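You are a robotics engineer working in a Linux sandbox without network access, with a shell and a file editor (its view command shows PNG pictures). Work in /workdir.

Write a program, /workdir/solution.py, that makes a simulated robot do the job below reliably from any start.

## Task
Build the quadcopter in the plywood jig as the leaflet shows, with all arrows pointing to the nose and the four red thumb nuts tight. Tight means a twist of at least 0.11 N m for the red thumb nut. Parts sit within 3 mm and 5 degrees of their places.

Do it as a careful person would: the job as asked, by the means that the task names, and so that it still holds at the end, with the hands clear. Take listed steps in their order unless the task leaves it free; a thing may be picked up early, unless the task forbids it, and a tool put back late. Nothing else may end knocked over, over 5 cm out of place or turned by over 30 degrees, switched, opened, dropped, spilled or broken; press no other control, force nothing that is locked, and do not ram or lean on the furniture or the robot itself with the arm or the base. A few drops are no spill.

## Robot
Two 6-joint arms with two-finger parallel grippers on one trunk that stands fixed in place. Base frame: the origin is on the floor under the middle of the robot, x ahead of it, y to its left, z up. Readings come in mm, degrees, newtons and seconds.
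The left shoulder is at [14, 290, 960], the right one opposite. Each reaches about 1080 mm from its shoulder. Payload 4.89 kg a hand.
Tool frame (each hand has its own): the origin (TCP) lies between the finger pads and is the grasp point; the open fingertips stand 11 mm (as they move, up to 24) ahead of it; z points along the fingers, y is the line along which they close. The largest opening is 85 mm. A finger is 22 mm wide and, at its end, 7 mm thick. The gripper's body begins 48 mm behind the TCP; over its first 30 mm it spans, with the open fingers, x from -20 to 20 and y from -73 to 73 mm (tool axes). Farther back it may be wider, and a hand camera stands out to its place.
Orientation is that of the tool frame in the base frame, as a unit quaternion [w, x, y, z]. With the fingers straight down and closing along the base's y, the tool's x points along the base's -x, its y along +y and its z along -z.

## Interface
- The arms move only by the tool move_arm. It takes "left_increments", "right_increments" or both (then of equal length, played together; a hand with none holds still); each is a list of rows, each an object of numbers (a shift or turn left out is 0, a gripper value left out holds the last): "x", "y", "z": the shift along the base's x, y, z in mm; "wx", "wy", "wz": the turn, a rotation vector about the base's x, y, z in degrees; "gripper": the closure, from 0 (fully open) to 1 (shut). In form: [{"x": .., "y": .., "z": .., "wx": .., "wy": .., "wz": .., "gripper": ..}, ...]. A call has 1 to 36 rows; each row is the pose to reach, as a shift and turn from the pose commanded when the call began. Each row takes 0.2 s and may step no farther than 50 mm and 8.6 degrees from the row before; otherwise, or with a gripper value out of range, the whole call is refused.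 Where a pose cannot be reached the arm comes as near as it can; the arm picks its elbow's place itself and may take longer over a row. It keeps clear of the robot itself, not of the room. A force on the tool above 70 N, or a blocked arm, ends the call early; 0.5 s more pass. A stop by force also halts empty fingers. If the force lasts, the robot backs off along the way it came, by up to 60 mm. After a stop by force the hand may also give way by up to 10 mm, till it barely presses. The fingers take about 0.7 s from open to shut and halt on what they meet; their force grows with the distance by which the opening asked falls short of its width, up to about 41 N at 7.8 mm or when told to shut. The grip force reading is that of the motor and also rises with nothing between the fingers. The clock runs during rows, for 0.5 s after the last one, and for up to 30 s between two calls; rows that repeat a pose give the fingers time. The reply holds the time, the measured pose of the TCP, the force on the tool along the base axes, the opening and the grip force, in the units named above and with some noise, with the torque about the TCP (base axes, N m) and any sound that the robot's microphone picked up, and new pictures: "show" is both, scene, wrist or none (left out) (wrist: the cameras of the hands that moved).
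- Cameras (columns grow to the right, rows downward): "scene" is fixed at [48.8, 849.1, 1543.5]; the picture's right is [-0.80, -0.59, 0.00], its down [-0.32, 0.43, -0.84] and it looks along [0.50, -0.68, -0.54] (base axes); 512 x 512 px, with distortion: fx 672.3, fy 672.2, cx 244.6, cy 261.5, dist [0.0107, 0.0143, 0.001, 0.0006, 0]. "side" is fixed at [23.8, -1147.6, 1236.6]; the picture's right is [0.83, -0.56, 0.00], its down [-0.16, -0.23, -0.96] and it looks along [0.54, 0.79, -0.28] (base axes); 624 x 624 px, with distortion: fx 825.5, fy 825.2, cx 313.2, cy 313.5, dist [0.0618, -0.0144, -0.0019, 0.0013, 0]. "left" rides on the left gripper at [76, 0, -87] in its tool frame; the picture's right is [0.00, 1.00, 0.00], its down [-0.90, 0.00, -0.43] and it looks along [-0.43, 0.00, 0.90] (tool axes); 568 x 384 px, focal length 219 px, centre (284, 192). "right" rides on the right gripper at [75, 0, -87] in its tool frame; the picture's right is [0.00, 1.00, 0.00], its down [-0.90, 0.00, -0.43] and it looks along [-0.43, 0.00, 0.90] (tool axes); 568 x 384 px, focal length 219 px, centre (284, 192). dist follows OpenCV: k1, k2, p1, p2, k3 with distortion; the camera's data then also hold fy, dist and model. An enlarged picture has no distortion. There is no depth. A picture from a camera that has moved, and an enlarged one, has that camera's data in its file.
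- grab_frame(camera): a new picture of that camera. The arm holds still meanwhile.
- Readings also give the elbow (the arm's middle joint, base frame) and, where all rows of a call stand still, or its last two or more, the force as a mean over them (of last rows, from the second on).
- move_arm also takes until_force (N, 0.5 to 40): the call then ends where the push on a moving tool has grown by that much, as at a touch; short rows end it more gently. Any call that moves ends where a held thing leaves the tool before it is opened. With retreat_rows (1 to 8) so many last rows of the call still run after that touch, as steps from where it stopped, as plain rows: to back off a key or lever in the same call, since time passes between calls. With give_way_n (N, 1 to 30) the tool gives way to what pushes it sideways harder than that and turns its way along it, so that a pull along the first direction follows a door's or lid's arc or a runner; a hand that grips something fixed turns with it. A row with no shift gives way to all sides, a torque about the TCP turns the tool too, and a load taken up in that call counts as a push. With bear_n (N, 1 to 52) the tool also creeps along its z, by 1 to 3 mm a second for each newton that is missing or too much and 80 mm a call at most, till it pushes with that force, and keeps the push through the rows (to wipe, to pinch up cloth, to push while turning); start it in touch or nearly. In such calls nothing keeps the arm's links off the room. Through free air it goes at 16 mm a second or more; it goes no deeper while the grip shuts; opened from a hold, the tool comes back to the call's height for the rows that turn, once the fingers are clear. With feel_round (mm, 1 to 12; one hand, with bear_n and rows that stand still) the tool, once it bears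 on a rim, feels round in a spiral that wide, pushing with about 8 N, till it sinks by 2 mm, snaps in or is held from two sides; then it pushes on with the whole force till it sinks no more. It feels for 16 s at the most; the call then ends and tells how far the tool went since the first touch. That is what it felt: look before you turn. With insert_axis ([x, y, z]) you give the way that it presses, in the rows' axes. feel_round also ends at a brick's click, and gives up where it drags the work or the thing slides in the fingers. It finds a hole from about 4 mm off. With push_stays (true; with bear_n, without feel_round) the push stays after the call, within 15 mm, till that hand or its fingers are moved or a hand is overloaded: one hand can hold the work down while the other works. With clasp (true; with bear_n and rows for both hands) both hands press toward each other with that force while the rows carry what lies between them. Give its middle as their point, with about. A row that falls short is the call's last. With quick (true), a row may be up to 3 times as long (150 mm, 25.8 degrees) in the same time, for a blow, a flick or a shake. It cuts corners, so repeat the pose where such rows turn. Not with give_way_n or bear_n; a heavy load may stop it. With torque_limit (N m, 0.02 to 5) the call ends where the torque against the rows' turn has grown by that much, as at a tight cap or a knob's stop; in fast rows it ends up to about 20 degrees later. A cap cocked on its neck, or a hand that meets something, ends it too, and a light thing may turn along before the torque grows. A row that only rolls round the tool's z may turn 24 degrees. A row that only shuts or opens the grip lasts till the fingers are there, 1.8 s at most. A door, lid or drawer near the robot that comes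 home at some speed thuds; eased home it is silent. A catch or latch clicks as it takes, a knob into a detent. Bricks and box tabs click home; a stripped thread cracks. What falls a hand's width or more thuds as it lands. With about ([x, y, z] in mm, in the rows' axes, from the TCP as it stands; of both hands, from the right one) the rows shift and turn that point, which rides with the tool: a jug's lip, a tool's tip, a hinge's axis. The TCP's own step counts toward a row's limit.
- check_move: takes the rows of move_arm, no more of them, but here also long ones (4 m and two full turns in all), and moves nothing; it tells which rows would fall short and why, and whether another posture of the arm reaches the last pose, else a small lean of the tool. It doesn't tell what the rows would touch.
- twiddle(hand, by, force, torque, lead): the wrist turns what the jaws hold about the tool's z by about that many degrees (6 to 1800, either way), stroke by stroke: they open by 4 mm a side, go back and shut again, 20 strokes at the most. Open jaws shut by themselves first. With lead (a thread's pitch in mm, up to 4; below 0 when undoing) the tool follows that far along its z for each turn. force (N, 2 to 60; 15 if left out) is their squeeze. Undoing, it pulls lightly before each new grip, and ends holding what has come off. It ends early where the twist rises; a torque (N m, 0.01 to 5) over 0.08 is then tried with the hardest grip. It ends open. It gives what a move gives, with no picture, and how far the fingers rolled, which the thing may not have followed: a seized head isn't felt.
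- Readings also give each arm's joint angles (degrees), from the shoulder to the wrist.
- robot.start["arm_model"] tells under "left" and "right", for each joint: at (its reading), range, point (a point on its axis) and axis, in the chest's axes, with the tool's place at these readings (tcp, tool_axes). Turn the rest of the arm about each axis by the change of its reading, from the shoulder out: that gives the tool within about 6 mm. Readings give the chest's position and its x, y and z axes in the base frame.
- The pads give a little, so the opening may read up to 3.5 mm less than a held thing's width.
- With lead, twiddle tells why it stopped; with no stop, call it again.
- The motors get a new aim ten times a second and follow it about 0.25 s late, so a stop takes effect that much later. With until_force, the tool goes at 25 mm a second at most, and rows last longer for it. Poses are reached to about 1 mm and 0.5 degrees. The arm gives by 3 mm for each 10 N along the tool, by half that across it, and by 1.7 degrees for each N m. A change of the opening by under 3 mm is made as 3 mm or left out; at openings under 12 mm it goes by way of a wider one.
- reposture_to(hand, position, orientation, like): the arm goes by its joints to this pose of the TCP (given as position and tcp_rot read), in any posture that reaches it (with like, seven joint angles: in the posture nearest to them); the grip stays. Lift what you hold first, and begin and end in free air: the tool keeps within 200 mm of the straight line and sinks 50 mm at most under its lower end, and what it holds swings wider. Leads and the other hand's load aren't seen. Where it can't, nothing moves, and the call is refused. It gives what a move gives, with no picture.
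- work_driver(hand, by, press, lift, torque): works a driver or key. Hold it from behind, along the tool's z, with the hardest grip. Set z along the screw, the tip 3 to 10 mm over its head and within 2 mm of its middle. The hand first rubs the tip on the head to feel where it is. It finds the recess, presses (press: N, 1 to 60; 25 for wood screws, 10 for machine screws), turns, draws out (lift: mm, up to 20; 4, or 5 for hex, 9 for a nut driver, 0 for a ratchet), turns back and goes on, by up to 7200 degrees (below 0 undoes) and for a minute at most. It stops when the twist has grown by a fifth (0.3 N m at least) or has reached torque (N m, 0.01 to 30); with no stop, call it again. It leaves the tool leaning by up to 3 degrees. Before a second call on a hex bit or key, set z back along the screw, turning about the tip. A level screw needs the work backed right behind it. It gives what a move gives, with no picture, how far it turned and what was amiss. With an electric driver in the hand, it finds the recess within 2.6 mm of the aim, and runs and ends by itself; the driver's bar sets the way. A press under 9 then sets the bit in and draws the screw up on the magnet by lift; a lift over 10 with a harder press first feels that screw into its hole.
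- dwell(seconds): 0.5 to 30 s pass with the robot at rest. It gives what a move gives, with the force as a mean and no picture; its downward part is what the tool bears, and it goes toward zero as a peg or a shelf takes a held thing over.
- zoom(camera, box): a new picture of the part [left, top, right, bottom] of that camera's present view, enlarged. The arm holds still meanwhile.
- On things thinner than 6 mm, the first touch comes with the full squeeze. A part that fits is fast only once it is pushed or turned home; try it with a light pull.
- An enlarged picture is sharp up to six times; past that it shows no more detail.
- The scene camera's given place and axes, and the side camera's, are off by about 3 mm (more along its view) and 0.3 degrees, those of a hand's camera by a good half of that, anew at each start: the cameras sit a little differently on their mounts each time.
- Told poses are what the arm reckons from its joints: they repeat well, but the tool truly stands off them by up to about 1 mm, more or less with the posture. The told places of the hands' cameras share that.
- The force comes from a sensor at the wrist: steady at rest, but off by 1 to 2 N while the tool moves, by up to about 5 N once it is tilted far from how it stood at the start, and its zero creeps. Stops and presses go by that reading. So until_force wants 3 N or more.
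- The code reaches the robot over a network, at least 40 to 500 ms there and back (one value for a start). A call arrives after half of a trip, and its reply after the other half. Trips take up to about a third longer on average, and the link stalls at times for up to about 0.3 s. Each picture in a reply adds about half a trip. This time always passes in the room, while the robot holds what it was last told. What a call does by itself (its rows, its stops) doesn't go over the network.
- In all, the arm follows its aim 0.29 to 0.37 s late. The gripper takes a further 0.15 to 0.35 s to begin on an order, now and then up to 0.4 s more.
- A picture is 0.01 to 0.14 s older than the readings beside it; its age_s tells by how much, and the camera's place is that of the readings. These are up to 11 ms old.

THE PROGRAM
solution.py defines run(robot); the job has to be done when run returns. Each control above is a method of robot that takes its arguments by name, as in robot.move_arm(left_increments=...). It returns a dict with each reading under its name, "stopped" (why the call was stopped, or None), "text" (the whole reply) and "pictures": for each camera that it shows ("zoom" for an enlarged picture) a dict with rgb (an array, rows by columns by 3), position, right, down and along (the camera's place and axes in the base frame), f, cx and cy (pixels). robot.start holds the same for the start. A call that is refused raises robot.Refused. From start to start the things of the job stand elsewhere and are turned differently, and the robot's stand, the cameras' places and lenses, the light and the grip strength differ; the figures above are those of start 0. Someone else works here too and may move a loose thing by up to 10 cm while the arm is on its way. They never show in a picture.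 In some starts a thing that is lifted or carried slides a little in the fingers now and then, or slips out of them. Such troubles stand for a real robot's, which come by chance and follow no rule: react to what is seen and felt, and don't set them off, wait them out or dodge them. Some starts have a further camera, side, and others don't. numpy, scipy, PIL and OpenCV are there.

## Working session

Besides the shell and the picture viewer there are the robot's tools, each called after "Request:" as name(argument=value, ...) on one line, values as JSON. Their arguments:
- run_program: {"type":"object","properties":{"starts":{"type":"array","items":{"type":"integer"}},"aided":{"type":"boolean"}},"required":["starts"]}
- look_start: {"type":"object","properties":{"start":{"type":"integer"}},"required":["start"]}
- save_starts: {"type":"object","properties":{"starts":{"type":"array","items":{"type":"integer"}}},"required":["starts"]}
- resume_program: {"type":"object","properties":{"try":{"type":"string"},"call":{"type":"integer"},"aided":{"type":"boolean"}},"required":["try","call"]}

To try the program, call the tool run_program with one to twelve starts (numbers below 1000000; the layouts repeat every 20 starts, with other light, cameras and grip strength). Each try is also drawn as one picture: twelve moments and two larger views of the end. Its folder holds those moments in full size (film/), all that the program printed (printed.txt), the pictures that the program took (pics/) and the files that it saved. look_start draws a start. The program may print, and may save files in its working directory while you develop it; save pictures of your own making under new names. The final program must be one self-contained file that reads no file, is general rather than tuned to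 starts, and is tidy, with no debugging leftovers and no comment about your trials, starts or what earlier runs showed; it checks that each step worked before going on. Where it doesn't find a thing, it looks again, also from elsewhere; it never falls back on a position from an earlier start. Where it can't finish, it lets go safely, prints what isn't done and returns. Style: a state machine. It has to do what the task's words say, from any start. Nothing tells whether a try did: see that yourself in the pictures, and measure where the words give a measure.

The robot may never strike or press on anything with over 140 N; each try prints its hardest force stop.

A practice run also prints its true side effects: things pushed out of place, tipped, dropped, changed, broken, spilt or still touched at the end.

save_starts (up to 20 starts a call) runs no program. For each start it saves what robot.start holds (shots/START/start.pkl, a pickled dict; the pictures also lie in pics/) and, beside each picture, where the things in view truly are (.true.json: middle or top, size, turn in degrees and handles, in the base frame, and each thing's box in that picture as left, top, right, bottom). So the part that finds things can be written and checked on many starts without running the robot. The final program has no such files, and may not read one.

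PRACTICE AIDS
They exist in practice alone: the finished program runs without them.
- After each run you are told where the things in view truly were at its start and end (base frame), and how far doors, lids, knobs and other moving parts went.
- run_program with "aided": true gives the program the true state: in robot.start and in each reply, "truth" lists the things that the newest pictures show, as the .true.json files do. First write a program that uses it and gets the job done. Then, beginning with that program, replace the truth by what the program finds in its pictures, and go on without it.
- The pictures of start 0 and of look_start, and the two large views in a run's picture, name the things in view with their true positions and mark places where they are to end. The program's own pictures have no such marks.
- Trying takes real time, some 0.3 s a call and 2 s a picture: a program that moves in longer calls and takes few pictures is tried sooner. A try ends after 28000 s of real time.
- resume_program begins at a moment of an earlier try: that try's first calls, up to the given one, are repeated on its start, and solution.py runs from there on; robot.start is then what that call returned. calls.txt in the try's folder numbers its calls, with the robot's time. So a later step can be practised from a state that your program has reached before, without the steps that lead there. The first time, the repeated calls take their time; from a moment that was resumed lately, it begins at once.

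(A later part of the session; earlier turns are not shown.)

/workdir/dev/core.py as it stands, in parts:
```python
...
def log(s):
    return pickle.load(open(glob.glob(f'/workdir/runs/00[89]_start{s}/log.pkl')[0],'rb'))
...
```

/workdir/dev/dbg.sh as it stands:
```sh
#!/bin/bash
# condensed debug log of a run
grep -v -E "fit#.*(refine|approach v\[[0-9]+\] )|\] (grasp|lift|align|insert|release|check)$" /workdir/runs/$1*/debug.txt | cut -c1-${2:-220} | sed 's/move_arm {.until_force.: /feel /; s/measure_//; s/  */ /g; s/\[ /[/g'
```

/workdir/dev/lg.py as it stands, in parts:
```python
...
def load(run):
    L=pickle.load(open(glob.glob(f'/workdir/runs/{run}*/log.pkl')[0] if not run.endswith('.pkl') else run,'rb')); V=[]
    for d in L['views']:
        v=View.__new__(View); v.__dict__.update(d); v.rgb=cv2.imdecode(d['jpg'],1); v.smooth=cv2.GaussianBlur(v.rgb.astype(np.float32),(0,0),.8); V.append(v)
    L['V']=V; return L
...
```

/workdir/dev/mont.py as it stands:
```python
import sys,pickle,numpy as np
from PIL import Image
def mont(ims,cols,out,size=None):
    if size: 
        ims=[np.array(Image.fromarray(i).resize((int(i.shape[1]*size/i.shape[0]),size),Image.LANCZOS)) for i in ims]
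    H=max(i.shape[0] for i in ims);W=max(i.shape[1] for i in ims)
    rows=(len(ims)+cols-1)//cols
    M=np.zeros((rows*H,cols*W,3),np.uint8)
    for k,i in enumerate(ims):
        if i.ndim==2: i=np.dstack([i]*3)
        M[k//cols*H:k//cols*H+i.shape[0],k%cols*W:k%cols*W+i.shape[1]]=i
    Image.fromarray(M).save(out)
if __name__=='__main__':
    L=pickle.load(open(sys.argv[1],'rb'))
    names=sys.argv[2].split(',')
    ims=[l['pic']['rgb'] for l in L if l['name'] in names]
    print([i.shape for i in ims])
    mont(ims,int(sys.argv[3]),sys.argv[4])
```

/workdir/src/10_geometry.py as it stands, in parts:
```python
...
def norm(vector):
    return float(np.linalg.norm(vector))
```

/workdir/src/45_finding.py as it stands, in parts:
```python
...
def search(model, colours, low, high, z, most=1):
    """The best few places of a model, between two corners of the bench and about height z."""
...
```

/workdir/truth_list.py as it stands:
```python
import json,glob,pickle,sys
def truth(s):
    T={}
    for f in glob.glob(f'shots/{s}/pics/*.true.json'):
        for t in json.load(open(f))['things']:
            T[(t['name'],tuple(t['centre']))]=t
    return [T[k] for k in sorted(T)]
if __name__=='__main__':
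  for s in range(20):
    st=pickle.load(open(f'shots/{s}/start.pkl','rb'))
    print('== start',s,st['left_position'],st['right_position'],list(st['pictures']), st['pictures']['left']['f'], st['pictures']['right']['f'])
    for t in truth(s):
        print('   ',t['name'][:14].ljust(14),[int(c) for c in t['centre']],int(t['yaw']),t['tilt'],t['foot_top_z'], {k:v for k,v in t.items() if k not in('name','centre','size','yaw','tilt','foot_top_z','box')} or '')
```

View /workdir/start0/pics/000_scene.png

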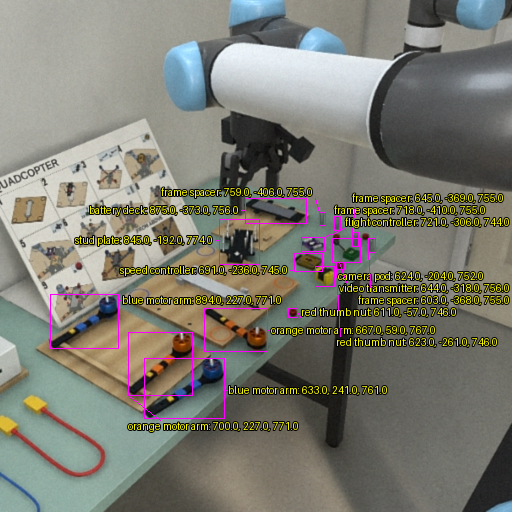

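View /workdir/v/leaf.png

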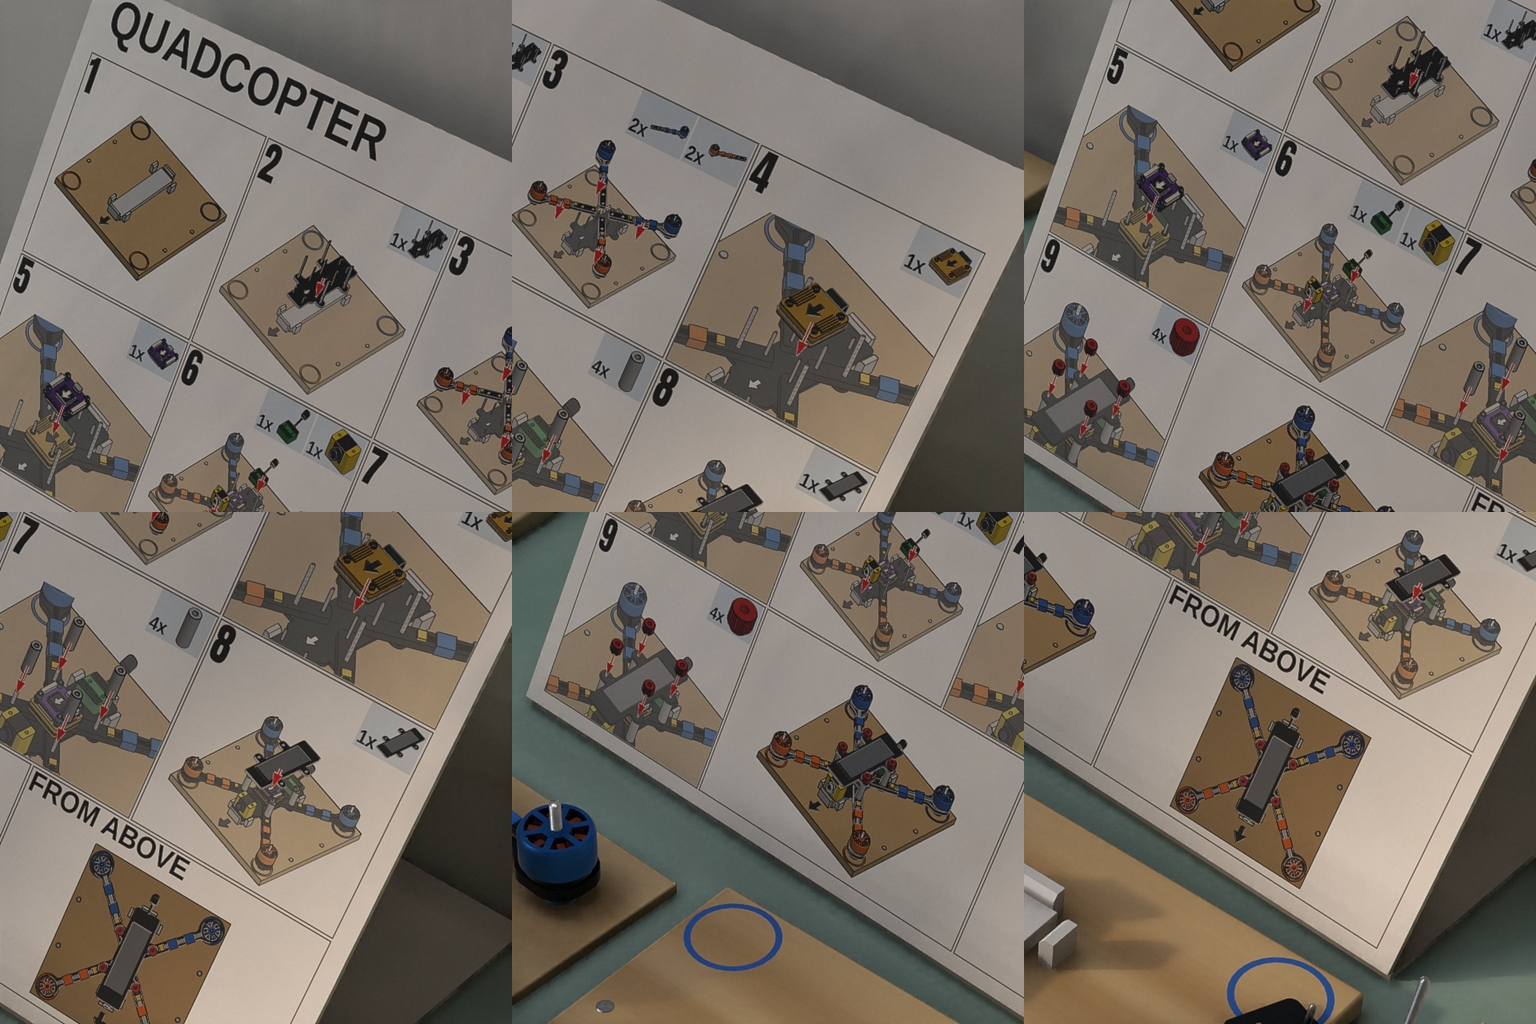

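```bash
cd /workdir && ls runs | tr '\n' ' '; ls dev | tr '\n' ' '; for f in lg.py mv.py t32.py t39.py t34.py tune.py; do echo "--- $f"; cat dev/$f; done; df -h . | tail -1; free -m
```

```text
002_start1 003_start1 004_start7 005_start7 006_start1 007_start2 008_start0 008_start1 008_start16 008_start17 008_start2 008_start3 008_start4 008_start5 008_start6 008_start8 009_start10 009_start11 009_start12 009_start13 009_start14 009_start15 009_start18 009_start19 009_start7 009_start9 010_start0 011_start0 012_start1 013_start1 014_start0 015_start0 016_start0 017_start0 018_start20 018_start21 018_start22 018_start23 018_start24 018_start25 018_start26 018_start27 018_start28 018_start29 018_start30 018_start31 cal1.npy cal2.pkl cal8.pkl colours.pkl core.py dbg.sh det.pkl e1.py e2.py e3.py e4.py footer.py geo.py gripX.pkl jigs.pkl lg.py mk.sh mont.py mounts.pkl mv.py pieces.py poses.pkl t1.py t10.py t11.py t12.py t13.py t14.py t15.py t16.py t17.py t18.py t19.py t2.py t20.py t21.py t22.py t23.py t24.py t25.py t26.py t27.py t28.py t29.py t3.py t30.py t31.py t32.py t33.py t34.py t35.py t36.py t37.py t38.py t39.py t4.py t40.py t41.py t5.py t6.py t7.py t8.py t9.py tune.py xlib.py --- lg.py
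from core import *
def load(run):
    L=pickle.load(open(glob.glob(f'/workdir/runs/{run}*/log.pkl')[0] if not run.endswith('.pkl') else run,'rb')); V=[]
    for d in L['views']:
        v=View.__new__(View); v.__dict__.update(d); v.rgb=cv2.imdecode(d['jpg'],1); v.smooth=cv2.GaussianBlur(v.rgb.astype(np.float32),(0,0),.8); V.append(v)
    L['V']=V; return L
def show(L,n,pose=None):
    f=L['fits'][n]; ims={}
    for i,e,b in f['pieces']: ims[i]=draw(L['V'][i],Edges(*e) if len(e)==5 else Edges(*e,np.tile(ALWAYS,(len(e[0]),1))),f['pose'] if pose is None else pose,b,ims.get(i))
    for i in ims: cv2.putText(ims[i],f'f{n} v{i}',(3,14),0,.5,(255,255,0),1)
    return list(ims.values())
if __name__=='__main__':
    L=load(sys.argv[1]); ims=[]
    for a in sys.argv[2:]:
        if a[0]=='v':
            im=(255*(L['V'][int(a[1:])].rgb/255.)**.75).astype(np.uint8); cv2.putText(im,a,(3,14),0,.5,(255,255,0),1); ims.append(im)
        else: ims+=show(L,int(a))
    mont(ims,min(3,len(ims)),'/workdir/v/a.png')
--- mv.py
# mv.py RUN:item,item RUN:item ...   montage across runs
from lg import *
ims=[]
for arg in sys.argv[1:]:
    r,items=arg.split(':'); L=load(r)
    for a in items.split(','):
        if a[0]=='v':
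            im=(255*(L['V'][int(a[1:])].rgb/255.)**.75).astype(np.uint8); new=[im]
        else: new=show(L,int(a))
        for im in new: cv2.putText(im,r[-3:]+' '+a,(3,378),0,.5,(255,255,0),1)
        ims+=new
mont(ims,min(3,len(ims)),'/workdir/v/a.png')
--- t32.py
from core import *
from multiprocessing import Pool
cv2.setNumThreads(1)
PO=pickle.load(open('dev/poses.pkl','rb')); D=pickle.load(open('dev/det.pkl','rb'))
def one(s):
    J=PO[s][0][1]; vs=survey(s); b=Bench(J); b.measure_leaflet(vs); b.map_trays([Colours(v) for v in vs])
    b.take_stock([Part(k,p,sc) for k,i,sc,p in D[s]])
    out=f'== {s} miss {dict(b.unfitted()-Counter(p.kind for p in b.loose))} leaf {b.local(place(b.leaflet)).round()}\n'; t0=time.time()
    while b.open_seats():
        seats=b.open_seats(); best=None
        for seat in seats:
            for part in [p for p in b.loose if p.kind==seat.kind]:
                pl=b.plan_fitting(part,seat,lambda *a:0); rel=None
                if not pl and part.kind not in LONG_PARTS: rel=b.plan_relay(part,seat,lambda *a:0)
                if pl or rel: best=(pl,rel,part,seat); break
            if best: break
        if not best:
            out+=f' !!{seats[0].kind}{[b.local(p.middle).round() for p in b.loose if p.kind==seats[0].kind]}'; b.fitted.append(seats[0]); 
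            ps=[p for p in b.loose if p.kind==seats[0].kind]
            if ps: b.loose.remove(ps[0])
            continue
        pl,rel,part,seat=best; q=pl or rel
        out+=f" {''.join(w[0] for w in part.kind.split())}:{'~' if rel else ''}{q.side[0].upper()}{q.grasp.tilt or ''}/{q.cost:.0f}"
        b.loose.remove(part); b.fitted.append(seat)
    return out+f'  [{time.time()-t0:.0f}s]'
for o in Pool(2).imap(one,range(20)): print(o)
--- t39.py
from lg import *
def bench_of(st):
    B=Bench(st['jig']); B.plate,B.leaflet,B.trays=st['plate'],st['leaflet'],st['trays']
    B.loose=[Part(*x) for x in st['loose']]; B.fitted=[sum(STEPS,[])[i] for i in st['fitted']]; return B
if __name__=='__main__':
  L=pickle.load(open('/workdir/runs/018_start24/log.pkl','rb')); B=bench_of(L['states'][-1])
  p=[p for p in B.loose if p.kind=='orange arm'][0]; seat=B.open_seats()[0]; print(place(p.pose),heading(p.pose),heading(B.plate@seat.pose))
  for g in grasps('orange arm')[:14]:
    print(g.tilt,g.opening,round(g.cost,1),[(np.round(posture(s,P@g.pose)).tolist(),round(crowding(P@g.pose,hand_solid(g.width,g.opening),B.obstacles(but=p)),1)) for s in SIDES for P in (p.pose,B.plate@seat.pose)])
  for s in (22,25):
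    L=pickle.load(open(f'/workdir/runs/018_start{s}/log.pkl','rb')); last={}
    for n,T in L['truth']:
        for t in T:
            if t['name'] in('flight controller','video transmitter'):
                if t['name'] in last and last[t['name']]!=t['centre'] and t['centre'][2]<757: print(s,n,t['name'],last[t['name']],t['centre'])
                last[t['name']]=t['centre']
--- t34.py
from lg import *
import resource,cProfile,pstats
L=load('018_start24'); V=[v for v in L['V'] if v.state=='survey']; st=L['states'][0]
print(len(V),resource.getrusage(0).ru_maxrss//1024)
B=Bench(st['jig']); keep=[]
def go():
    for i in range(0,len(V),2):
        colours=[Colours(v) for v in V[i:i+2]]
        frame = [(0, 0), (PICTURE_SIZE[0], 0), (0, PICTURE_SIZE[1]), PICTURE_SIZE]
        seen = np.concatenate([shades.view.on_level(frame, B.level)[:, :2] for shades in colours])
        t=time.process_time()
        r=[detect(k,colours,seen.min(0),seen.max(0),B,COUNTS[k]+(4 if k=='spacer' else 1)) for k in MODELS]
        keep.append(colours)
        print(np.ptp(seen,axis=0).round(),round(time.process_time()-t,1),resource.getrusage(0).ru_maxrss//1024,len(colours[0].maps))
cProfile.run('go()','/tmp/p'); pstats.Stats('/tmp/p').sort_stats('tottime').print_stats(10)
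--- tune.py
from lg import *
from scipy.spatial import cKDTree
RUNS=['018_start2'+s for s in '023458']+['018_start31','016']
def cases(kinds,whos=('approach','measure_held','check'),runs=RUNS,minsup=.6):
    out=[]
    for r in runs:
        L=load(r)
        for n,f in enumerate(L['fits']):
            if f['kind'] in kinds and f['who'] in whos and not (f['who']=='approach' and len(f['pieces'])==1):
                V=[L['V'][i] for i,_,_ in f['pieces']]
                if f['who']=='measure_held' and V[0].state!='lift': continue
                out.append(dict(tag=(r[-2:],n,f['who']),kind=f['kind'],pose=f['pose'],start=f['pose'],views=V,spread=f['spread'],axes=f['kw'].get('axes',np.eye(3)),bodies=f['pieces'][0][2]))
        del L
    return out
def tune(make,P,C,its=(1,.7,.5,.4,.4,.3),sigma=.5):
    names=list(P); x=np.array([P[k] for k in names],float); x0=x.copy()
    for reach in its:
        H=np.eye(len(x))/sigma**2*30; g=-(x-x0)/sigma**2*30; cache={}
        for c in C:
            k=c['kind']
            if k not in cache:
                E=make(k,**dict(zip(names,x))); D=[]
                for i in range(len(x)):
                    E2=make(k,**dict(zip(names,x+1e-5*np.eye(len(x))[i])))
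                    both=lambda e:np.r_[e.points,e.points-np.outer(e.walls,UP)]
                    D.append((both(E2)-both(E))/1e-5)
                cache[k]=E,np.array(D),cKDTree(both(E))
            E,D,tree=cache[k]
            f=fit_edges(E,c['pose'],c['views'],c['spread'],(reach,reach),c['bodies'],expected=c['start'],axes=c['axes']); c['pose']=f.pose; c['sup']=f.support
            local,eyes,normals,w=(np.concatenate(q) for q in zip(*[match_edges(v,E,f.pose,reach,c['bodies']) for v in c['views']]))
            if len(w)<8: continue
            idx=tree.query(local)[1]; pts=apply(f.pose,local); e=((pts-eyes)*normals).sum(1)
            A=np.c_[normals,np.radians(np.cross(pts-place(f.pose),normals))]
            B=np.einsum('pnk,nk->np',D[:,idx],normals@f.pose[:3,:3]); t=w/(1+(e/(.4*reach))**2)**2/.4**2
            fr=np.kron(np.eye(2),c['axes']); K=fr@np.diag(1/np.array(c['spread'],float)**2)@fr.T
            AA=A.T@(A*t[:,None])+K; AB=A.T@(B*t[:,None]); ra=-A.T@(t*e)-K@difference(f.pose,c['start'])
            H+=B.T@(B*t[:,None])-AB.T@np.linalg.solve(AA,AB); g+=-B.T@(t*e)-AB.T@np.linalg.solve(AA,ra)
        x+=np.linalg.solve(H,g)
    out=dict(zip(names,x.round(2).tolist())); print(out)
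    for who in ('approach','measure_held','check'): print(who,np.percentile([c['sup'] for c in C if c['tag'][2]==who] or [0],[0,20,50,100]))
    return out
def sheet(make,P,C,k=1):
    mont([draw(c['views'][-1],make(c['kind'],**P),c['pose'],c['bodies']) for c in C],3,'/workdir/v/a.png')
/dev/vda        252G  3.0G   79G   4% /
               total        used        free      shared  buff/cache   available
Mem:            3984         371        3311          13         525        3613
Swap:              0           0           0
```

```bash
cd /workdir && dev/dbg.sh 016 200 | tail -60; cat runs/016*/calls.txt | grep -i twid | head -5; ls runs/016*
```

```text
[311 689] text fingers rolled: 900.0 / strokes: 6
[312 715] twiddle {'hand': 'right', 'by': 1800, 'force': 20, 'torque': 0.15, 'lead': 0.7} pos [753.3, -52.5, 830.0] F [0.1, 0.2, -0.5] T [-0.04, 0.0, 0.01] w 24.6 | the twist at the wrist rose to
[312 715] text fingers rolled: 127.0 / strokes: 3 / stopped: the twist at the wrist rose to the torque asked for
[315 718] fit#75 check v[65] sup 0.69 n 64 d [-0.44 -0.59 0.12 -0.03 -0.03 0. ] at [752.28 -52.68 800.27]
[315 718] == thumb nut to [-32. 32. 40.5] right tilt 0 open 29.5 cost 3.4 score 0.81 [174. 37. -6.]
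[319 725] fit#77 approach v[66, 67] sup 0.83 n 128 d [0.07 0.03 -0.65 0. -0. -0.1 ] at [610.09 -57.85 739.19]
[320 729] feel 5} pos [610.9, -57.0, 768.5] F [0.2, 0.3, 0.4] T [-0.04, 0.03, 0.01] w 29.6 | 14
[321 730] width 16.0 [-0.2 0.1 0.3]
[323 732] fit#79 held v[68] sup 0.57 n 46 d [0.09 0.06 0.01 0. -0.05 -0. ] at [609.66 -58.25 769.31]
[325 736] fit#80 work v[69] sup 0.56 n 670 d [-0.58 -0.51 0.17 0.01 -0. 0.19] at [784.16 -20.64 759.81]
[328 738] fit#81 held v[71] sup 0.57 n 46 d [0.01 0.05 -0. 0. -0.03 0. ] at [816.53 -52.8 813.91]
[328 738] fit#82 work v[69, 70] sup 0.58 n 1265 d [0.07 0.05 -0.09 0.01 0. -0.02] at [784.23 -20.59 759.73]
[329 742] feel 5} pos [816.5, -51.7, 834.1] F [0.1, 0.5, 0.5] T [-0.08, -0.02, 0.01] w 16.0 | stopped in row 16 20
[329 742] SHORT thumb nut [-0.04 0.01 4.98 0.08 0.09 -0.13] rise 8.5
[329 742] tighten
[330 807] twiddle {'hand': 'right', 'by': 1800, 'force': 20, 'torque': 0.15, 'lead': 0.7} pos [816.5, -52.5, 832.6] F [-0.5, 0.1, -0.1] T [-0.02, -0.07, 0.02] w 25.0 | 0
[330 807] text fingers rolled: 1120.0 / strokes: 7
[331 870] twiddle {'hand': 'right', 'by': 1800, 'force': 20, 'torque': 0.15, 'lead': 0.7} pos [816.4, -52.4, 831.2] F [0.0, 0.4, 0.0] T [-0.06, 0.0, 0.01] w 25.0 | 0
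[331 870] text fingers rolled: 900.0 / strokes: 6
[332 896] twiddle {'hand': 'right', 'by': 1800, 'force': 20, 'torque': 0.15, 'lead': 0.7} pos [816.7, -52.1, 830.9] F [-0.1, 0.2, 0.4] T [-0.04, -0.02, 0.0] w 25.0 | the twist at the wrist rose t
[332 896] text fingers rolled: 128.0 / strokes: 3 / stopped: the twist at the wrist rose to the torque asked for
[335 899] fit#83 check v[72] sup 0.66 n 64 d [-0.62 -0.5 0.11 -0.05 -0.04 -0.04] at [815.68 -53.01 800.34]
[335 899] == thumb nut to [-32. -32. 40.5] right tilt 0 open 29.5 cost 3.3 score 0.78 [148. 386. -6.]
[339 906] fit#85 approach v[73, 74] sup 0.83 n 128 d [0.06 0.02 -0.56 0. -0. -0.17] at [636.93 -407.14 739.28]
[340 910] feel 5} pos [637.6, -406.5, 768.7] F [0.2, 0.4, 0.2] T [-0.06, 0.02, 0.02] w 30.0 | 14
[341 912] width 15.6 [0.5 0.3 0.2]
[343 913] fit#87 held v[75] sup 0.56 n 45 d [-0.16 0.01 -0.04 0. -0.01 -0. ] at [636.69 -407.24 769.62]
[345 918] fit#88 work v[76] sup 0.72 n 801 d [-0.33 -0.45 0.12 0.01 0.01 0.03] at [783.9 -21.04 759.84]
[348 920] fit#89 held v[78] sup 0.67 n 45 d [-0.03 -0.01 -0.01 -0. -0.07 0. ] at [815.19 11.11 813.49]
[348 920] fit#90 work v[76, 77] sup 0.73 n 1521 d [-0.08 0.02 -0.08 0.01 0. -0.03] at [783.82 -21.02 759.76]
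[349 924] feel 5} pos [816.5, 11.2, 834.2] F [0.3, 0.7, 0.8] T [-0.08, 0.0, 0.02] w 15.6 | stopped in row 13 19
[349 924] SHORT thumb nut [0.06 -0.24 5.02 0.11 -0.05 -0.16] rise 8.5
[349 924] tighten
[350 989] twiddle {'hand': 'right', 'by': 1800, 'force': 20, 'torque': 0.15, 'lead': 0.7} pos [817.4, 11.9, 832.9] F [0.2, 0.1, -0.5] T [-0.03, 0.02, 0.0] w 24.6 | 0
[350 989] text fingers rolled: 1120.0 / strokes: 7
[351 1052] twiddle {'hand': 'right', 'by': 1800, 'force': 20, 'torque': 0.15, 'lead': 0.7} pos [817.3, 10.9, 830.1] F [0.2, -0.1, -0.6] T [0.0, 0.02, 0.01] w 24.6 | 0
[351 1052] text fingers rolled: 900.0 / strokes: 6
[352 1077] twiddle {'hand': 'right', 'by': 1800, 'force': 20, 'torque': 0.15, 'lead': 0.7} pos [817.8, 11.4, 830.0] F [-0.2, -0.2, -0.2] T [0.03, -0.03, 0.0] w 24.6 | the twist at the wrist rose t
[352 1077] text fingers rolled: 128.0 / strokes: 3 / stopped: the twist at the wrist rose to the torque asked for
[355 1079] fit#91 check v[79] sup 0.83 n 64 d [0.55 0.06 0.01 -0.01 0.06 0.04] at [816.29 11.11 800.28]
[355 1079] == thumb nut to [32. -32. 40.5] right tilt 0 open 29.5 cost 3.2 score 0.75 [95. 342. -6.]
[359 1086] fit#93 approach v[80, 81] sup 0.82 n 128 d [0.07 -0.02 -0.68 -0. -0. 0.05] at [690.06 -364.01 739.16]
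[360 1090] feel 5} pos [690.8, -363.1, 769.0] F [0.0, 0.5, 0.5] T [-0.09, -0.01, 0.01] w 29.6 | 14
[361 1092] width 16.0 [0.1 0.4 0.1]
[363 1094] fit#95 held v[82] sup 0.56 n 48 d [-0.12 0.01 -0.03 0. -0.04 -0. ] at [689.38 -363.48 768.9 ]
[365 1099] fit#96 work v[83] sup 0.67 n 804 d [0.8 -0.26 0.06 0.01 -0. -0.14] at [784.62 -21.28 759.82]
[368 1101] fit#97 held v[85] sup 0.58 n 48 d [-0.03 -0. -0.01 -0. -0.09 -0. ] at [752.85 10.5 814.24]
[368 1101] fit#98 work v[83, 84] sup 0.68 n 1561 d [0.1 0.06 -0.06 0.01 -0.01 -0.02] at [784.72 -21.22 759.76]
[369 1105] feel 5} pos [753.4, 11.5, 834.3] F [-0.3, 0.2, 0.7] T [-0.02, -0.01, 0.01] w 16.0 | stopped in row 15 20
[369 1105] SHORT thumb nut [-0.17 0.13 4.66 0.03 -0.19 -0.17] rise 8.5
[369 1105] tighten
[370 1170] twiddle {'hand': 'right', 'by': 1800, 'force': 20, 'torque': 0.15, 'lead': 0.7} pos [753.8, 11.2, 832.4] F [-0.1, 0.6, -0.2] T [-0.09, -0.01, -0.01] w 25.0 | 0
[370 1170] text fingers rolled: 1120.0 / strokes: 7
[371 1233] twiddle {'hand': 'right', 'by': 1800, 'force': 20, 'torque': 0.15, 'lead': 0.7} pos [752.7, 12.2, 831.8] F [0.1, 0.4, -0.2] T [-0.07, 0.01, 0.0] w 25.0 | 0
[371 1233] text fingers rolled: 900.0 / strokes: 6
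[372 1258] twiddle {'hand': 'right', 'by': 1800, 'force': 20, 'torque': 0.15, 'lead': 0.7} pos [752.4, 11.8, 832.3] F [0.1, 0.1, -0.4] T [-0.03, 0.02, 0.0] w 25.0 | the twist at the wrist rose to 
[372 1258] text fingers rolled: 128.0 / strokes: 3 / stopped: the twist at the wrist rose to the torque asked for
[375 1261] fit#99 check v[86] sup 0.72 n 64 d [-0.98 0.19 -0.05 0. 0.12 -0. ] at [751.74 10.96 800.22]
[375 1261] finish
[376 1266] END fitted 18 real 1504 cpu 12
309 626.7 s twiddle
310 689.4 s twiddle
311 714.8 s twiddle
329 807.4 s twiddle
330 870.1 s twiddle
calls.txt
debug.txt
film
film.png
log.pkl
pics
printed.txt
solution.py
```

```bash
cd /workdir && cat dev/core.py | head -60; cat > dev/t42.py <<'E'
# moves of loose things that the hand did not cause, and slips
from lg import *
for r in sys.argv[1:]:
    L=pickle.load(open(glob.glob(f'/workdir/runs/{r}*/log.pkl')[0],'rb')); seen=[]
    print('==',r, len(L['truth']))
    first={}
    for n,T in L['truth']:
        for t in T:
            c=np.array(t['centre']); key=t['name']
            old=first.setdefault(key,[])
            if not any(norm(c-o)<4 for o in old):
                if n>40 and c[2]<778 and norm(c[:2]-L['states'][0]['jig'][:2,3])>100 and 'arm' not in key: print('  new place',n,key,c,[o.tolist() for o in old][:4])
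                old.append(c)
E
cd dev && python t42.py 018_start20 018_start22 018_start23 018_start24 018_start25 018_start28 018_start31 | cut -c1-220; cd ..; grep -h -B8 -A1 -E "left the|leaves|slipped|out of the" runs/01[0-8]*/debug.txt | grep -v "fit#" | cut -c1-200 | head -50
```

```text
import glob,pickle,sys,time
sys.path.insert(0,'/workdir/dev'); sys.path.insert(0,'/workdir')
for _f in sorted(glob.glob('/workdir/src/*.py')): exec(compile(open(_f).read(),_f,'exec'))
np.set_printoptions(precision=2, suppress=True, linewidth=170)
from mont import mont
from truth_list import truth
def log(s):
    return pickle.load(open(glob.glob(f'/workdir/runs/00[89]_start{s}/log.pkl')[0],'rb'))
def mount_from(c): 
    m=turn(*c[3:])@CAMERA; m[:3,3]=place(CAMERA)+c[:3]; return m
def draw(view,edges,pose,bodies=(),im=None,reach=0.4,k=1):
    im=cv2.resize((255*(view.rgb/255.)**0.75).astype(np.uint8),None,fx=k,fy=k,interpolation=cv2.INTER_CUBIC) if im is None else im
    l,_,n,w=match_edges(view,edges,pose,reach,bodies)
    if len(l):
        P=apply(pose,l); e=abs(((P-view.eye)*n).sum(1))
        for p,ok in zip((view.project(P)+.5)*k-.5,(w>.2)&(e<.25)):
            cv2.circle(im,(int(p[0]*16),int(p[1]*16)),14,(0,255,0) if ok else (255,0,255),-1,cv2.LINE_AA,4)
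    return im
JIGS={0:(785,-20,180),1:(785,130,180),2:(785,130,180),3:(785,130,180),4:(785,-20,180),5:(785,30,180),6:(715,176,135),7:(835,130,180),8:(785,-20,180),9:(785,80,180),10:(785,80,180),11:(785,130,180),12:(835,-20,180),13:(785,80,180),14:(785,80,180),15:(712,179,135),16:(785,30,180),17:(785,30,180),18:(785,80,180),19:(835,80,180)}
MT=pickle.load(open('/workdir/dev/mounts.pkl','rb'))
NAME={'stud plate':'stud plate','orange motor arm':'orange arm','blue motor arm':'blue arm','speed controller':'speed controller','flight controller':'flight controller','video transmitter':'video transmitter','camera pod':'camera pod','frame spacer':'spacer','battery deck':'battery deck','red thumb nut':'thumb nut'}
CENTRE={'stud plate':(0,0,24.5),'orange arm':(90.8,0,14.6),'blue arm':(90.8,0,14.6),'speed controller':(-5.3,0,5.3),'flight controller':(0,0,4.5),'video transmitter':(-17.5,0,15.6),'camera pod':(5.5,0,12.3),'spacer':(0,0,15),'battery deck':(0,0,2.5),'thumb nut':(0,0,6)}
def true_pose(t):
    k=NAME[t['name']]
    return k,level_pose(*t['centre'],t['yaw']-(0 if 'arm' in k else 90))@shift(*(-np.array(CENTRE[k])))
def survey(s): return [View(l['pic'],MT[s,l['hand']],85) for l in log(s) if l['name']=='survey']
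== 018_start20 215
  new place 139 speed controller [ 691. -237.  775.] [[691.0, -236.0, 745.0]]
  new place 157 flight controller [ 721. -306.  775.] [[721.0, -306.0, 744.0]]
== 018_start22 417
  new place 153 speed controller [727. -71. 775.] [[727.0, -71.0, 745.0]]
  new place 197 flight controller [ 677. -281.  775.] [[678.0, -282.0, 744.0]]
  new place 358 red thumb nut [623. 142. 776.] [[663.0, -53.0, 746.0], [623.0, 142.0, 746.0]]
  new place 375 red thumb nut [663. -53. 776.] [[663.0, -53.0, 746.0], [623.0, 142.0, 746.0], [623.0, 142.0, 776.0], [817.0, 99.0, 839.0]]
== 018_start23 177
  new place 136 speed controller [740. -52. 775.] [[740.0, -52.0, 745.0]]
  new place 153 flight controller [628. 176. 774.] [[628.0, 176.0, 744.0]]
== 018_start24 102
== 018_start25 231
  new place 125 speed controller [ 740. -146.  775.] [[741.0, -146.0, 745.0]]
  new place 142 flight controller [ 661. -146.  774.] [[661.0, -146.0, 744.0]]
== 018_start28 411
  new place 147 speed controller [ 755. -213.  775.] [[755.0, -214.0, 745.0]]
  new place 164 flight controller [ 681. -330.  774.] [[681.0, -330.0, 745.0]]
  new place 301 red thumb nut [ 637. -100.  776.] [[731.0, -392.0, 746.0], [637.0, -100.0, 746.0]]
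  new place 383 red thumb nut [ 730. -392.  776.] [[731.0, -392.0, 746.0], [637.0, -100.0, 746.0], [637.0, -100.0, 776.0], [753.0, -53.0, 843.0]]
== 018_start31 197
  new place 123 speed controller [737. -67. 775.] [[737.0, -67.0, 745.0]]
  new place 141 flight controller [ 988. -161.  774.] [[988.0, -160.0, 745.0]]
[ 34   48] grasp
[ 35   51]     move_arm {'until_force': 5} pos [860.5, -220.1, 781.1] F [0.3, -0.2, 0.0] T [0.03, 0.04, 0.03] w 82.3 |  14
[ 36   54]     width 67.5 [ 0.4 -0.3  0.1]
[ 36   54] lift
[ 38   55] align
[ 39   59]     move_arm {} pos [817.8, -19.0, 860.6] F [-0.5, -0.3, 0.2] T [0.04, -0.07, 0.02] w 15.2 | stopped in row 15 (right hand): the held thing left the tool; the commanded pose is now the meas
[ 39   59] finish
--
[106  234] grasp
[107  238]     move_arm {'until_force': 5} pos [699.1, 236.0, 777.6] F [0.4, 0.4, 0.7] T [-0.04, 0.05, 0.0] w 28.3 |  14
[108  240]     width 13.7 [0.5 0.6 1.4]
[108  240] lift
[110  242] align
[111  244]     move_arm {} pos [700.5, 228.7, 858.4] F [0.0, 0.6, 0.1] T [-0.07, 0.0, -0.02] w 0.0 | stopped in row 4 (left hand): the held thing left the tool; the commanded pose is now the measured 
[111  244] recover
--
[ 48   98] == orange arm to [0.  0.  2.5] left tilt 0 open 28.2 cost 2.0 score 0.94 [ 166. -205.   10.]
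[ 53  109] grasp
[ 54  113]     move_arm {'until_force': 5} pos [616.3, 345.1, 771.4] F [-0.1, 0.1, -0.1] T [-0.01, 0.0, 0.01] w 28.7 |  14
[ 55  115]     width 13.6 [-0.3 -0.2 -0.1]
[ 55  115] lift
[ 56  117]     move_arm {} pos [616.0, 344.9, 801.0] F [-0.2, -0.2, -0.7] T [0.01, -0.01, 0.0] w 0.0 | stopped in row 5 (left hand): the held thing left the tool; the commanded pose is now the measure
[ 56  117] recover
--
[ 35   62] grasp
[ 36   66]     move_arm {'until_force': 5} pos [798.6, 0.3, 784.2] F [0.0, -0.5, 0.5] T [0.08, 0.0, 0.0] w 82.5 |  14
[ 37   69]     width 67.6 [ 0.2 -0.6  3.4]
[ 37   69] lift
[ 39   70] align
[ 40   72]     move_arm {} pos [801.8, 29.4, 860.9] F [-0.2, 0.0, 0.0] T [0.0, -0.04, 0.0] w 24.8 | stopped in row 5 (left hand): the held thing left the tool; the commanded pose is now the measured o
[ 40   72] recover
```

```bash
cd /workdir && grep -B3 -E "search_nearby|search_again" runs/01[0-8]*/debug.txt | cut -c1-210 | head -70; grep -h "fit#.* refine" runs/018*/debug.txt | awk '{print}' | python3 -c "
import sys,re
import numpy as np
for l in sys.stdin:
    m=re.search(r'sup ([\d.]+) n (\d+) d \[([^\]]*)\]',l); d=np.array(m.group(3).split(),float)
    if np.hypot(*d[:2])>2.5 or abs(d[5])>4: print(l[:150].strip())
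"
```

```text
runs/015_start0/debug.txt-[106  198]     fit#36 approach v[45] sup 0.00 n 205 d [ 0.  0.  0. -0.  0.  0.] at [696.73 317.84 757.31]
runs/015_start0/debug.txt-[106  198] == orange arm to [0.  0.  2.5] left tilt 0 open 28.2 cost 0.8 score 0.83 [  85. -248.   21.]
runs/015_start0/debug.txt-[109  202]     fit#37 refine v[46] sup 0.04 n 186 d [-0.14 13.49  4.38 -3.65  0.09 -0.4 ] at [696.6  331.32 761.63]
runs/015_start0/debug.txt:[109  202] search_nearby
--
runs/018_start20/debug.txt-[110  242] align
runs/018_start20/debug.txt-[111  244]     move_arm {} pos [700.5, 228.7, 858.4] F [0.0, 0.6, 0.1] T [-0.07, 0.0, -0.02] w 0.0 | stopped in row 4 (left hand): the held thing left the tool; the commanded pose is 
runs/018_start20/debug.txt-[111  244] recover
runs/018_start20/debug.txt:[111  244] search_nearby
--
runs/018_start22/debug.txt-[ 55  115] lift
runs/018_start22/debug.txt-[ 56  117]     move_arm {} pos [616.0, 344.9, 801.0] F [-0.2, -0.2, -0.7] T [0.01, -0.01, 0.0] w 0.0 | stopped in row 5 (left hand): the held thing left the tool; the commanded pose i
runs/018_start22/debug.txt-[ 56  117] recover
runs/018_start22/debug.txt:[ 56  117] search_nearby
--
runs/018_start22/debug.txt-[163  327] == flight controller to [ 0.   0.  19.5] left tilt -10 open 53 cost 10.7 score 0.91 [109. 409.  -8.]
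runs/018_start22/debug.txt-[165  333]     fit#59 refine v[68] sup 1.00 n 160 d [ 0.69 -2.5   0.05 -0.   -0.    0.22] at [ 677.33 -282.5   740.67]
runs/018_start22/debug.txt-[165  333]     fit#60 refine v[68] sup 0.21 n 160 d [ 0.02 -0.58  0.01 -0.   -0.    0.18] at [ 676.66 -280.58  740.63]
runs/018_start22/debug.txt:[165  333] search_nearby
runs/018_start22/debug.txt:[168  337] search_again
--
runs/018_start23/debug.txt-[ 39   70] align
runs/018_start23/debug.txt-[ 40   72]     move_arm {} pos [801.8, 29.4, 860.9] F [-0.2, 0.0, 0.0] T [0.0, -0.04, 0.0] w 24.8 | stopped in row 5 (left hand): the held thing left the tool; the commanded pose is n
runs/018_start23/debug.txt-[ 40   72] recover
runs/018_start23/debug.txt:[ 40   72] search_nearby
--
runs/018_start25/debug.txt-[153  311]     fit#58 check v[64] sup 0.96 n 140 d [-0.21 -0.55  0.41  0.3   0.03 -0.27] at [784.69  29.68 780.24]
runs/018_start25/debug.txt-[153  311] == video transmitter to [-61.6   0.    2.5] right tilt -10 open 46 cost 9.5 score 0.53 [ -2. 411.   4.]
runs/018_start25/debug.txt-[156  322]     fit#59 refine v[65] sup 0.21 n 102 d [ 0.63 -0.23  0.   -0.    0.    0.76] at [ 768.08 -381.99  740.36]
runs/018_start25/debug.txt:[156  322] search_nearby
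runs/018_start25/debug.txt:[159  326] search_again
--
runs/018_start28/debug.txt-[115  251] release
runs/018_start28/debug.txt-[117  255] check
runs/018_start28/debug.txt-[118  255]     fit#41 check v[50] sup 0.75 n 210 d [ 0.18 -0.18  0.09 -0.05  0.14  0.2 ] at [785.06 -20.36 761.98]
runs/018_start28/debug.txt:[118  255] search_again
[165  333]     fit#59 refine v[68] sup 1.00 n 160 d [ 0.69 -2.5   0.05 -0.   -0.    0.22] at [ 677.33 -282.5   740.67]
```

```bash
cd /workdir && for s in 20 22 23 24 25 28 31; do echo "--- $s"; cat runs/018_start$s/printed.txt | tail -3; done; python3 - <<'E'
import pickle
L=pickle.load(open('/workdir/runs/018_start22/log.pkl','rb'))
for n,T in L['truth'][20:22]:
    print(n,[(t['name'],t['centre'],t.get('yaw'),{k:v for k,v in t.items() if k not in('name','centre','yaw','box','size')}) for t in T])
E
```

```text
--- 20
Not done: the camera pod does not go home.
--- 22
--- 23
Not done: the flight controller does not go home.
--- 24
Not done: there is no way to take the orange arm to its place.
--- 25
Not done: the camera pod does not go home.
--- 28
--- 31
Not done: the video transmitter does not go home.
21 [('stud plate', [777.0, 27.0, 776.0], 142.0, {'tilt': 0, 'foot_top_z': [752.0, 801.0]}), ('orange motor arm', [700.0, 377.0, 771.0], -88.0, {'tilt': 0, 'foot_top_z': [746.0, 797.0]}), ('orange motor arm', [619.0, 335.0, 761.0], -71.0, {'tilt': 5, 'foot_top_z': [729.0, 793.0]}), ('blue motor arm', [820.0, 351.0, 767.0], -76.0, {'tilt': 5, 'foot_top_z': [735.0, 799.0]}), ('blue motor arm', [894.0, 377.0, 771.0], -92.0, {'tilt': 0, 'foot_top_z': [746.0, 797.0]}), ('battery deck', [863.0, -203.0, 756.0], -90.0, {'tilt': 0, 'foot_top_z': [754.0, 759.0]}), ('speed controller', [727.0, -71.0, 745.0], -74.0, {'tilt': 0, 'foot_top_z': [740.0,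 751.0]}), ('flight controller', [678.0, -282.0, 744.0], 110.0, {'tilt': 0, 'foot_top_z': [740.0, 749.0]}), ('camera pod', [739.0, -148.0, 752.0], 37.0, {'tilt': 0, 'foot_top_z': [740.0, 765.0]}), ('video transmitter', [643.0, -197.0, 756.0], -45.0, {'tilt': 0, 'foot_top_z': [740.0, 771.0]}), ('frame spacer', [655.0, -120.0, 755.0], -53.0, {'tilt': 0, 'foot_top_z': [740.0, 770.0]}), ('frame spacer', [644.0, 212.0, 755.0], 15.0, {'tilt': 0, 'foot_top_z': [740.0, 770.0]}), ('frame spacer', [833.0, -281.0, 755.0], 171.0, {'tilt': 0, 'foot_top_z': [740.0, 770.0]}), ('frame spacer', [628.0, 91.0, 755.0], -97.0, {'tilt': 0, 'foot_top_z': [740.0, 770.0]}), ('red thumb nut', [663.0, -53.0, 746.0], -57.0, {'tilt': 0, 'foot_top_z': [740.0, 752.0]}), ('red thumb nut', [623.0, 142.0, 746.0], -27.0, {'tilt': 0, 'foot_top_z': [740.0, 752.0]})]
22 [('stud plate', [777.0, 27.0, 776.0], 142.0, {'tilt': 0, 'foot_top_z': [752.0, 801.0]}), ('orange motor arm', [700.0, 377.0, 771.0], -88.0, {'tilt': 0, 'foot_top_z': [746.0, 797.0]}), ('orange motor arm', [619.0, 335.0, 761.0], -71.0, {'tilt': 5, 'foot_top_z': [729.0, 793.0]}), ('blue motor arm', [820.0, 351.0, 767.0], -76.0, {'tilt': 5, 'foot_top_z': [735.0, 799.0]}), ('blue motor arm', [894.0, 377.0, 771.0], -92.0, {'tilt': 0, 'foot_top_z': [746.0, 797.0]}), ('battery deck', [863.0, -203.0, 756.0], -90.0, {'tilt': 0, 'foot_top_z': [754.0, 759.0]}), ('speed controller', [727.0, -71.0, 745.0], -74.0, {'tilt': 0, 'foot_top_z': [740.0, 751.0]}), ('flight controller', [678.0, -282.0, 744.0], 110.0, {'tilt': 0, 'foot_top_z': [740.0, 749.0]}), ('camera pod', [739.0, -148.0, 752.0], 37.0, {'tilt': 0, 'foot_top_z': [740.0, 765.0]}), ('video transmitter', [643.0, -197.0, 756.0], -45.0, {'tilt': 0, 'foot_top_z': [740.0, 771.0]}), ('frame spacer', [655.0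, -120.0, 755.0], -53.0, {'tilt': 0, 'foot_top_z': [740.0, 770.0]}), ('frame spacer', [644.0, 212.0, 755.0], 15.0, {'tilt': 0, 'foot_top_z': [740.0, 770.0]}), ('frame spacer', [833.0, -281.0, 755.0], 171.0, {'tilt': 0, 'foot_top_z': [740.0, 770.0]}), ('frame spacer', [628.0, 91.0, 755.0], -97.0, {'tilt': 0, 'foot_top_z': [740.0, 770.0]}), ('red thumb nut', [663.0, -53.0, 746.0], -57.0, {'tilt': 0, 'foot_top_z': [740.0, 752.0]}), ('red thumb nut', [623.0, 142.0, 746.0], -27.0, {'tilt': 0, 'foot_top_z': [740.0, 752.0]})]
```

```bash
cd /workdir/dev && python mv.py 018_start22:v68,v69,v70 018_start25:v65,v66,v67
```

```text
(no output)
```

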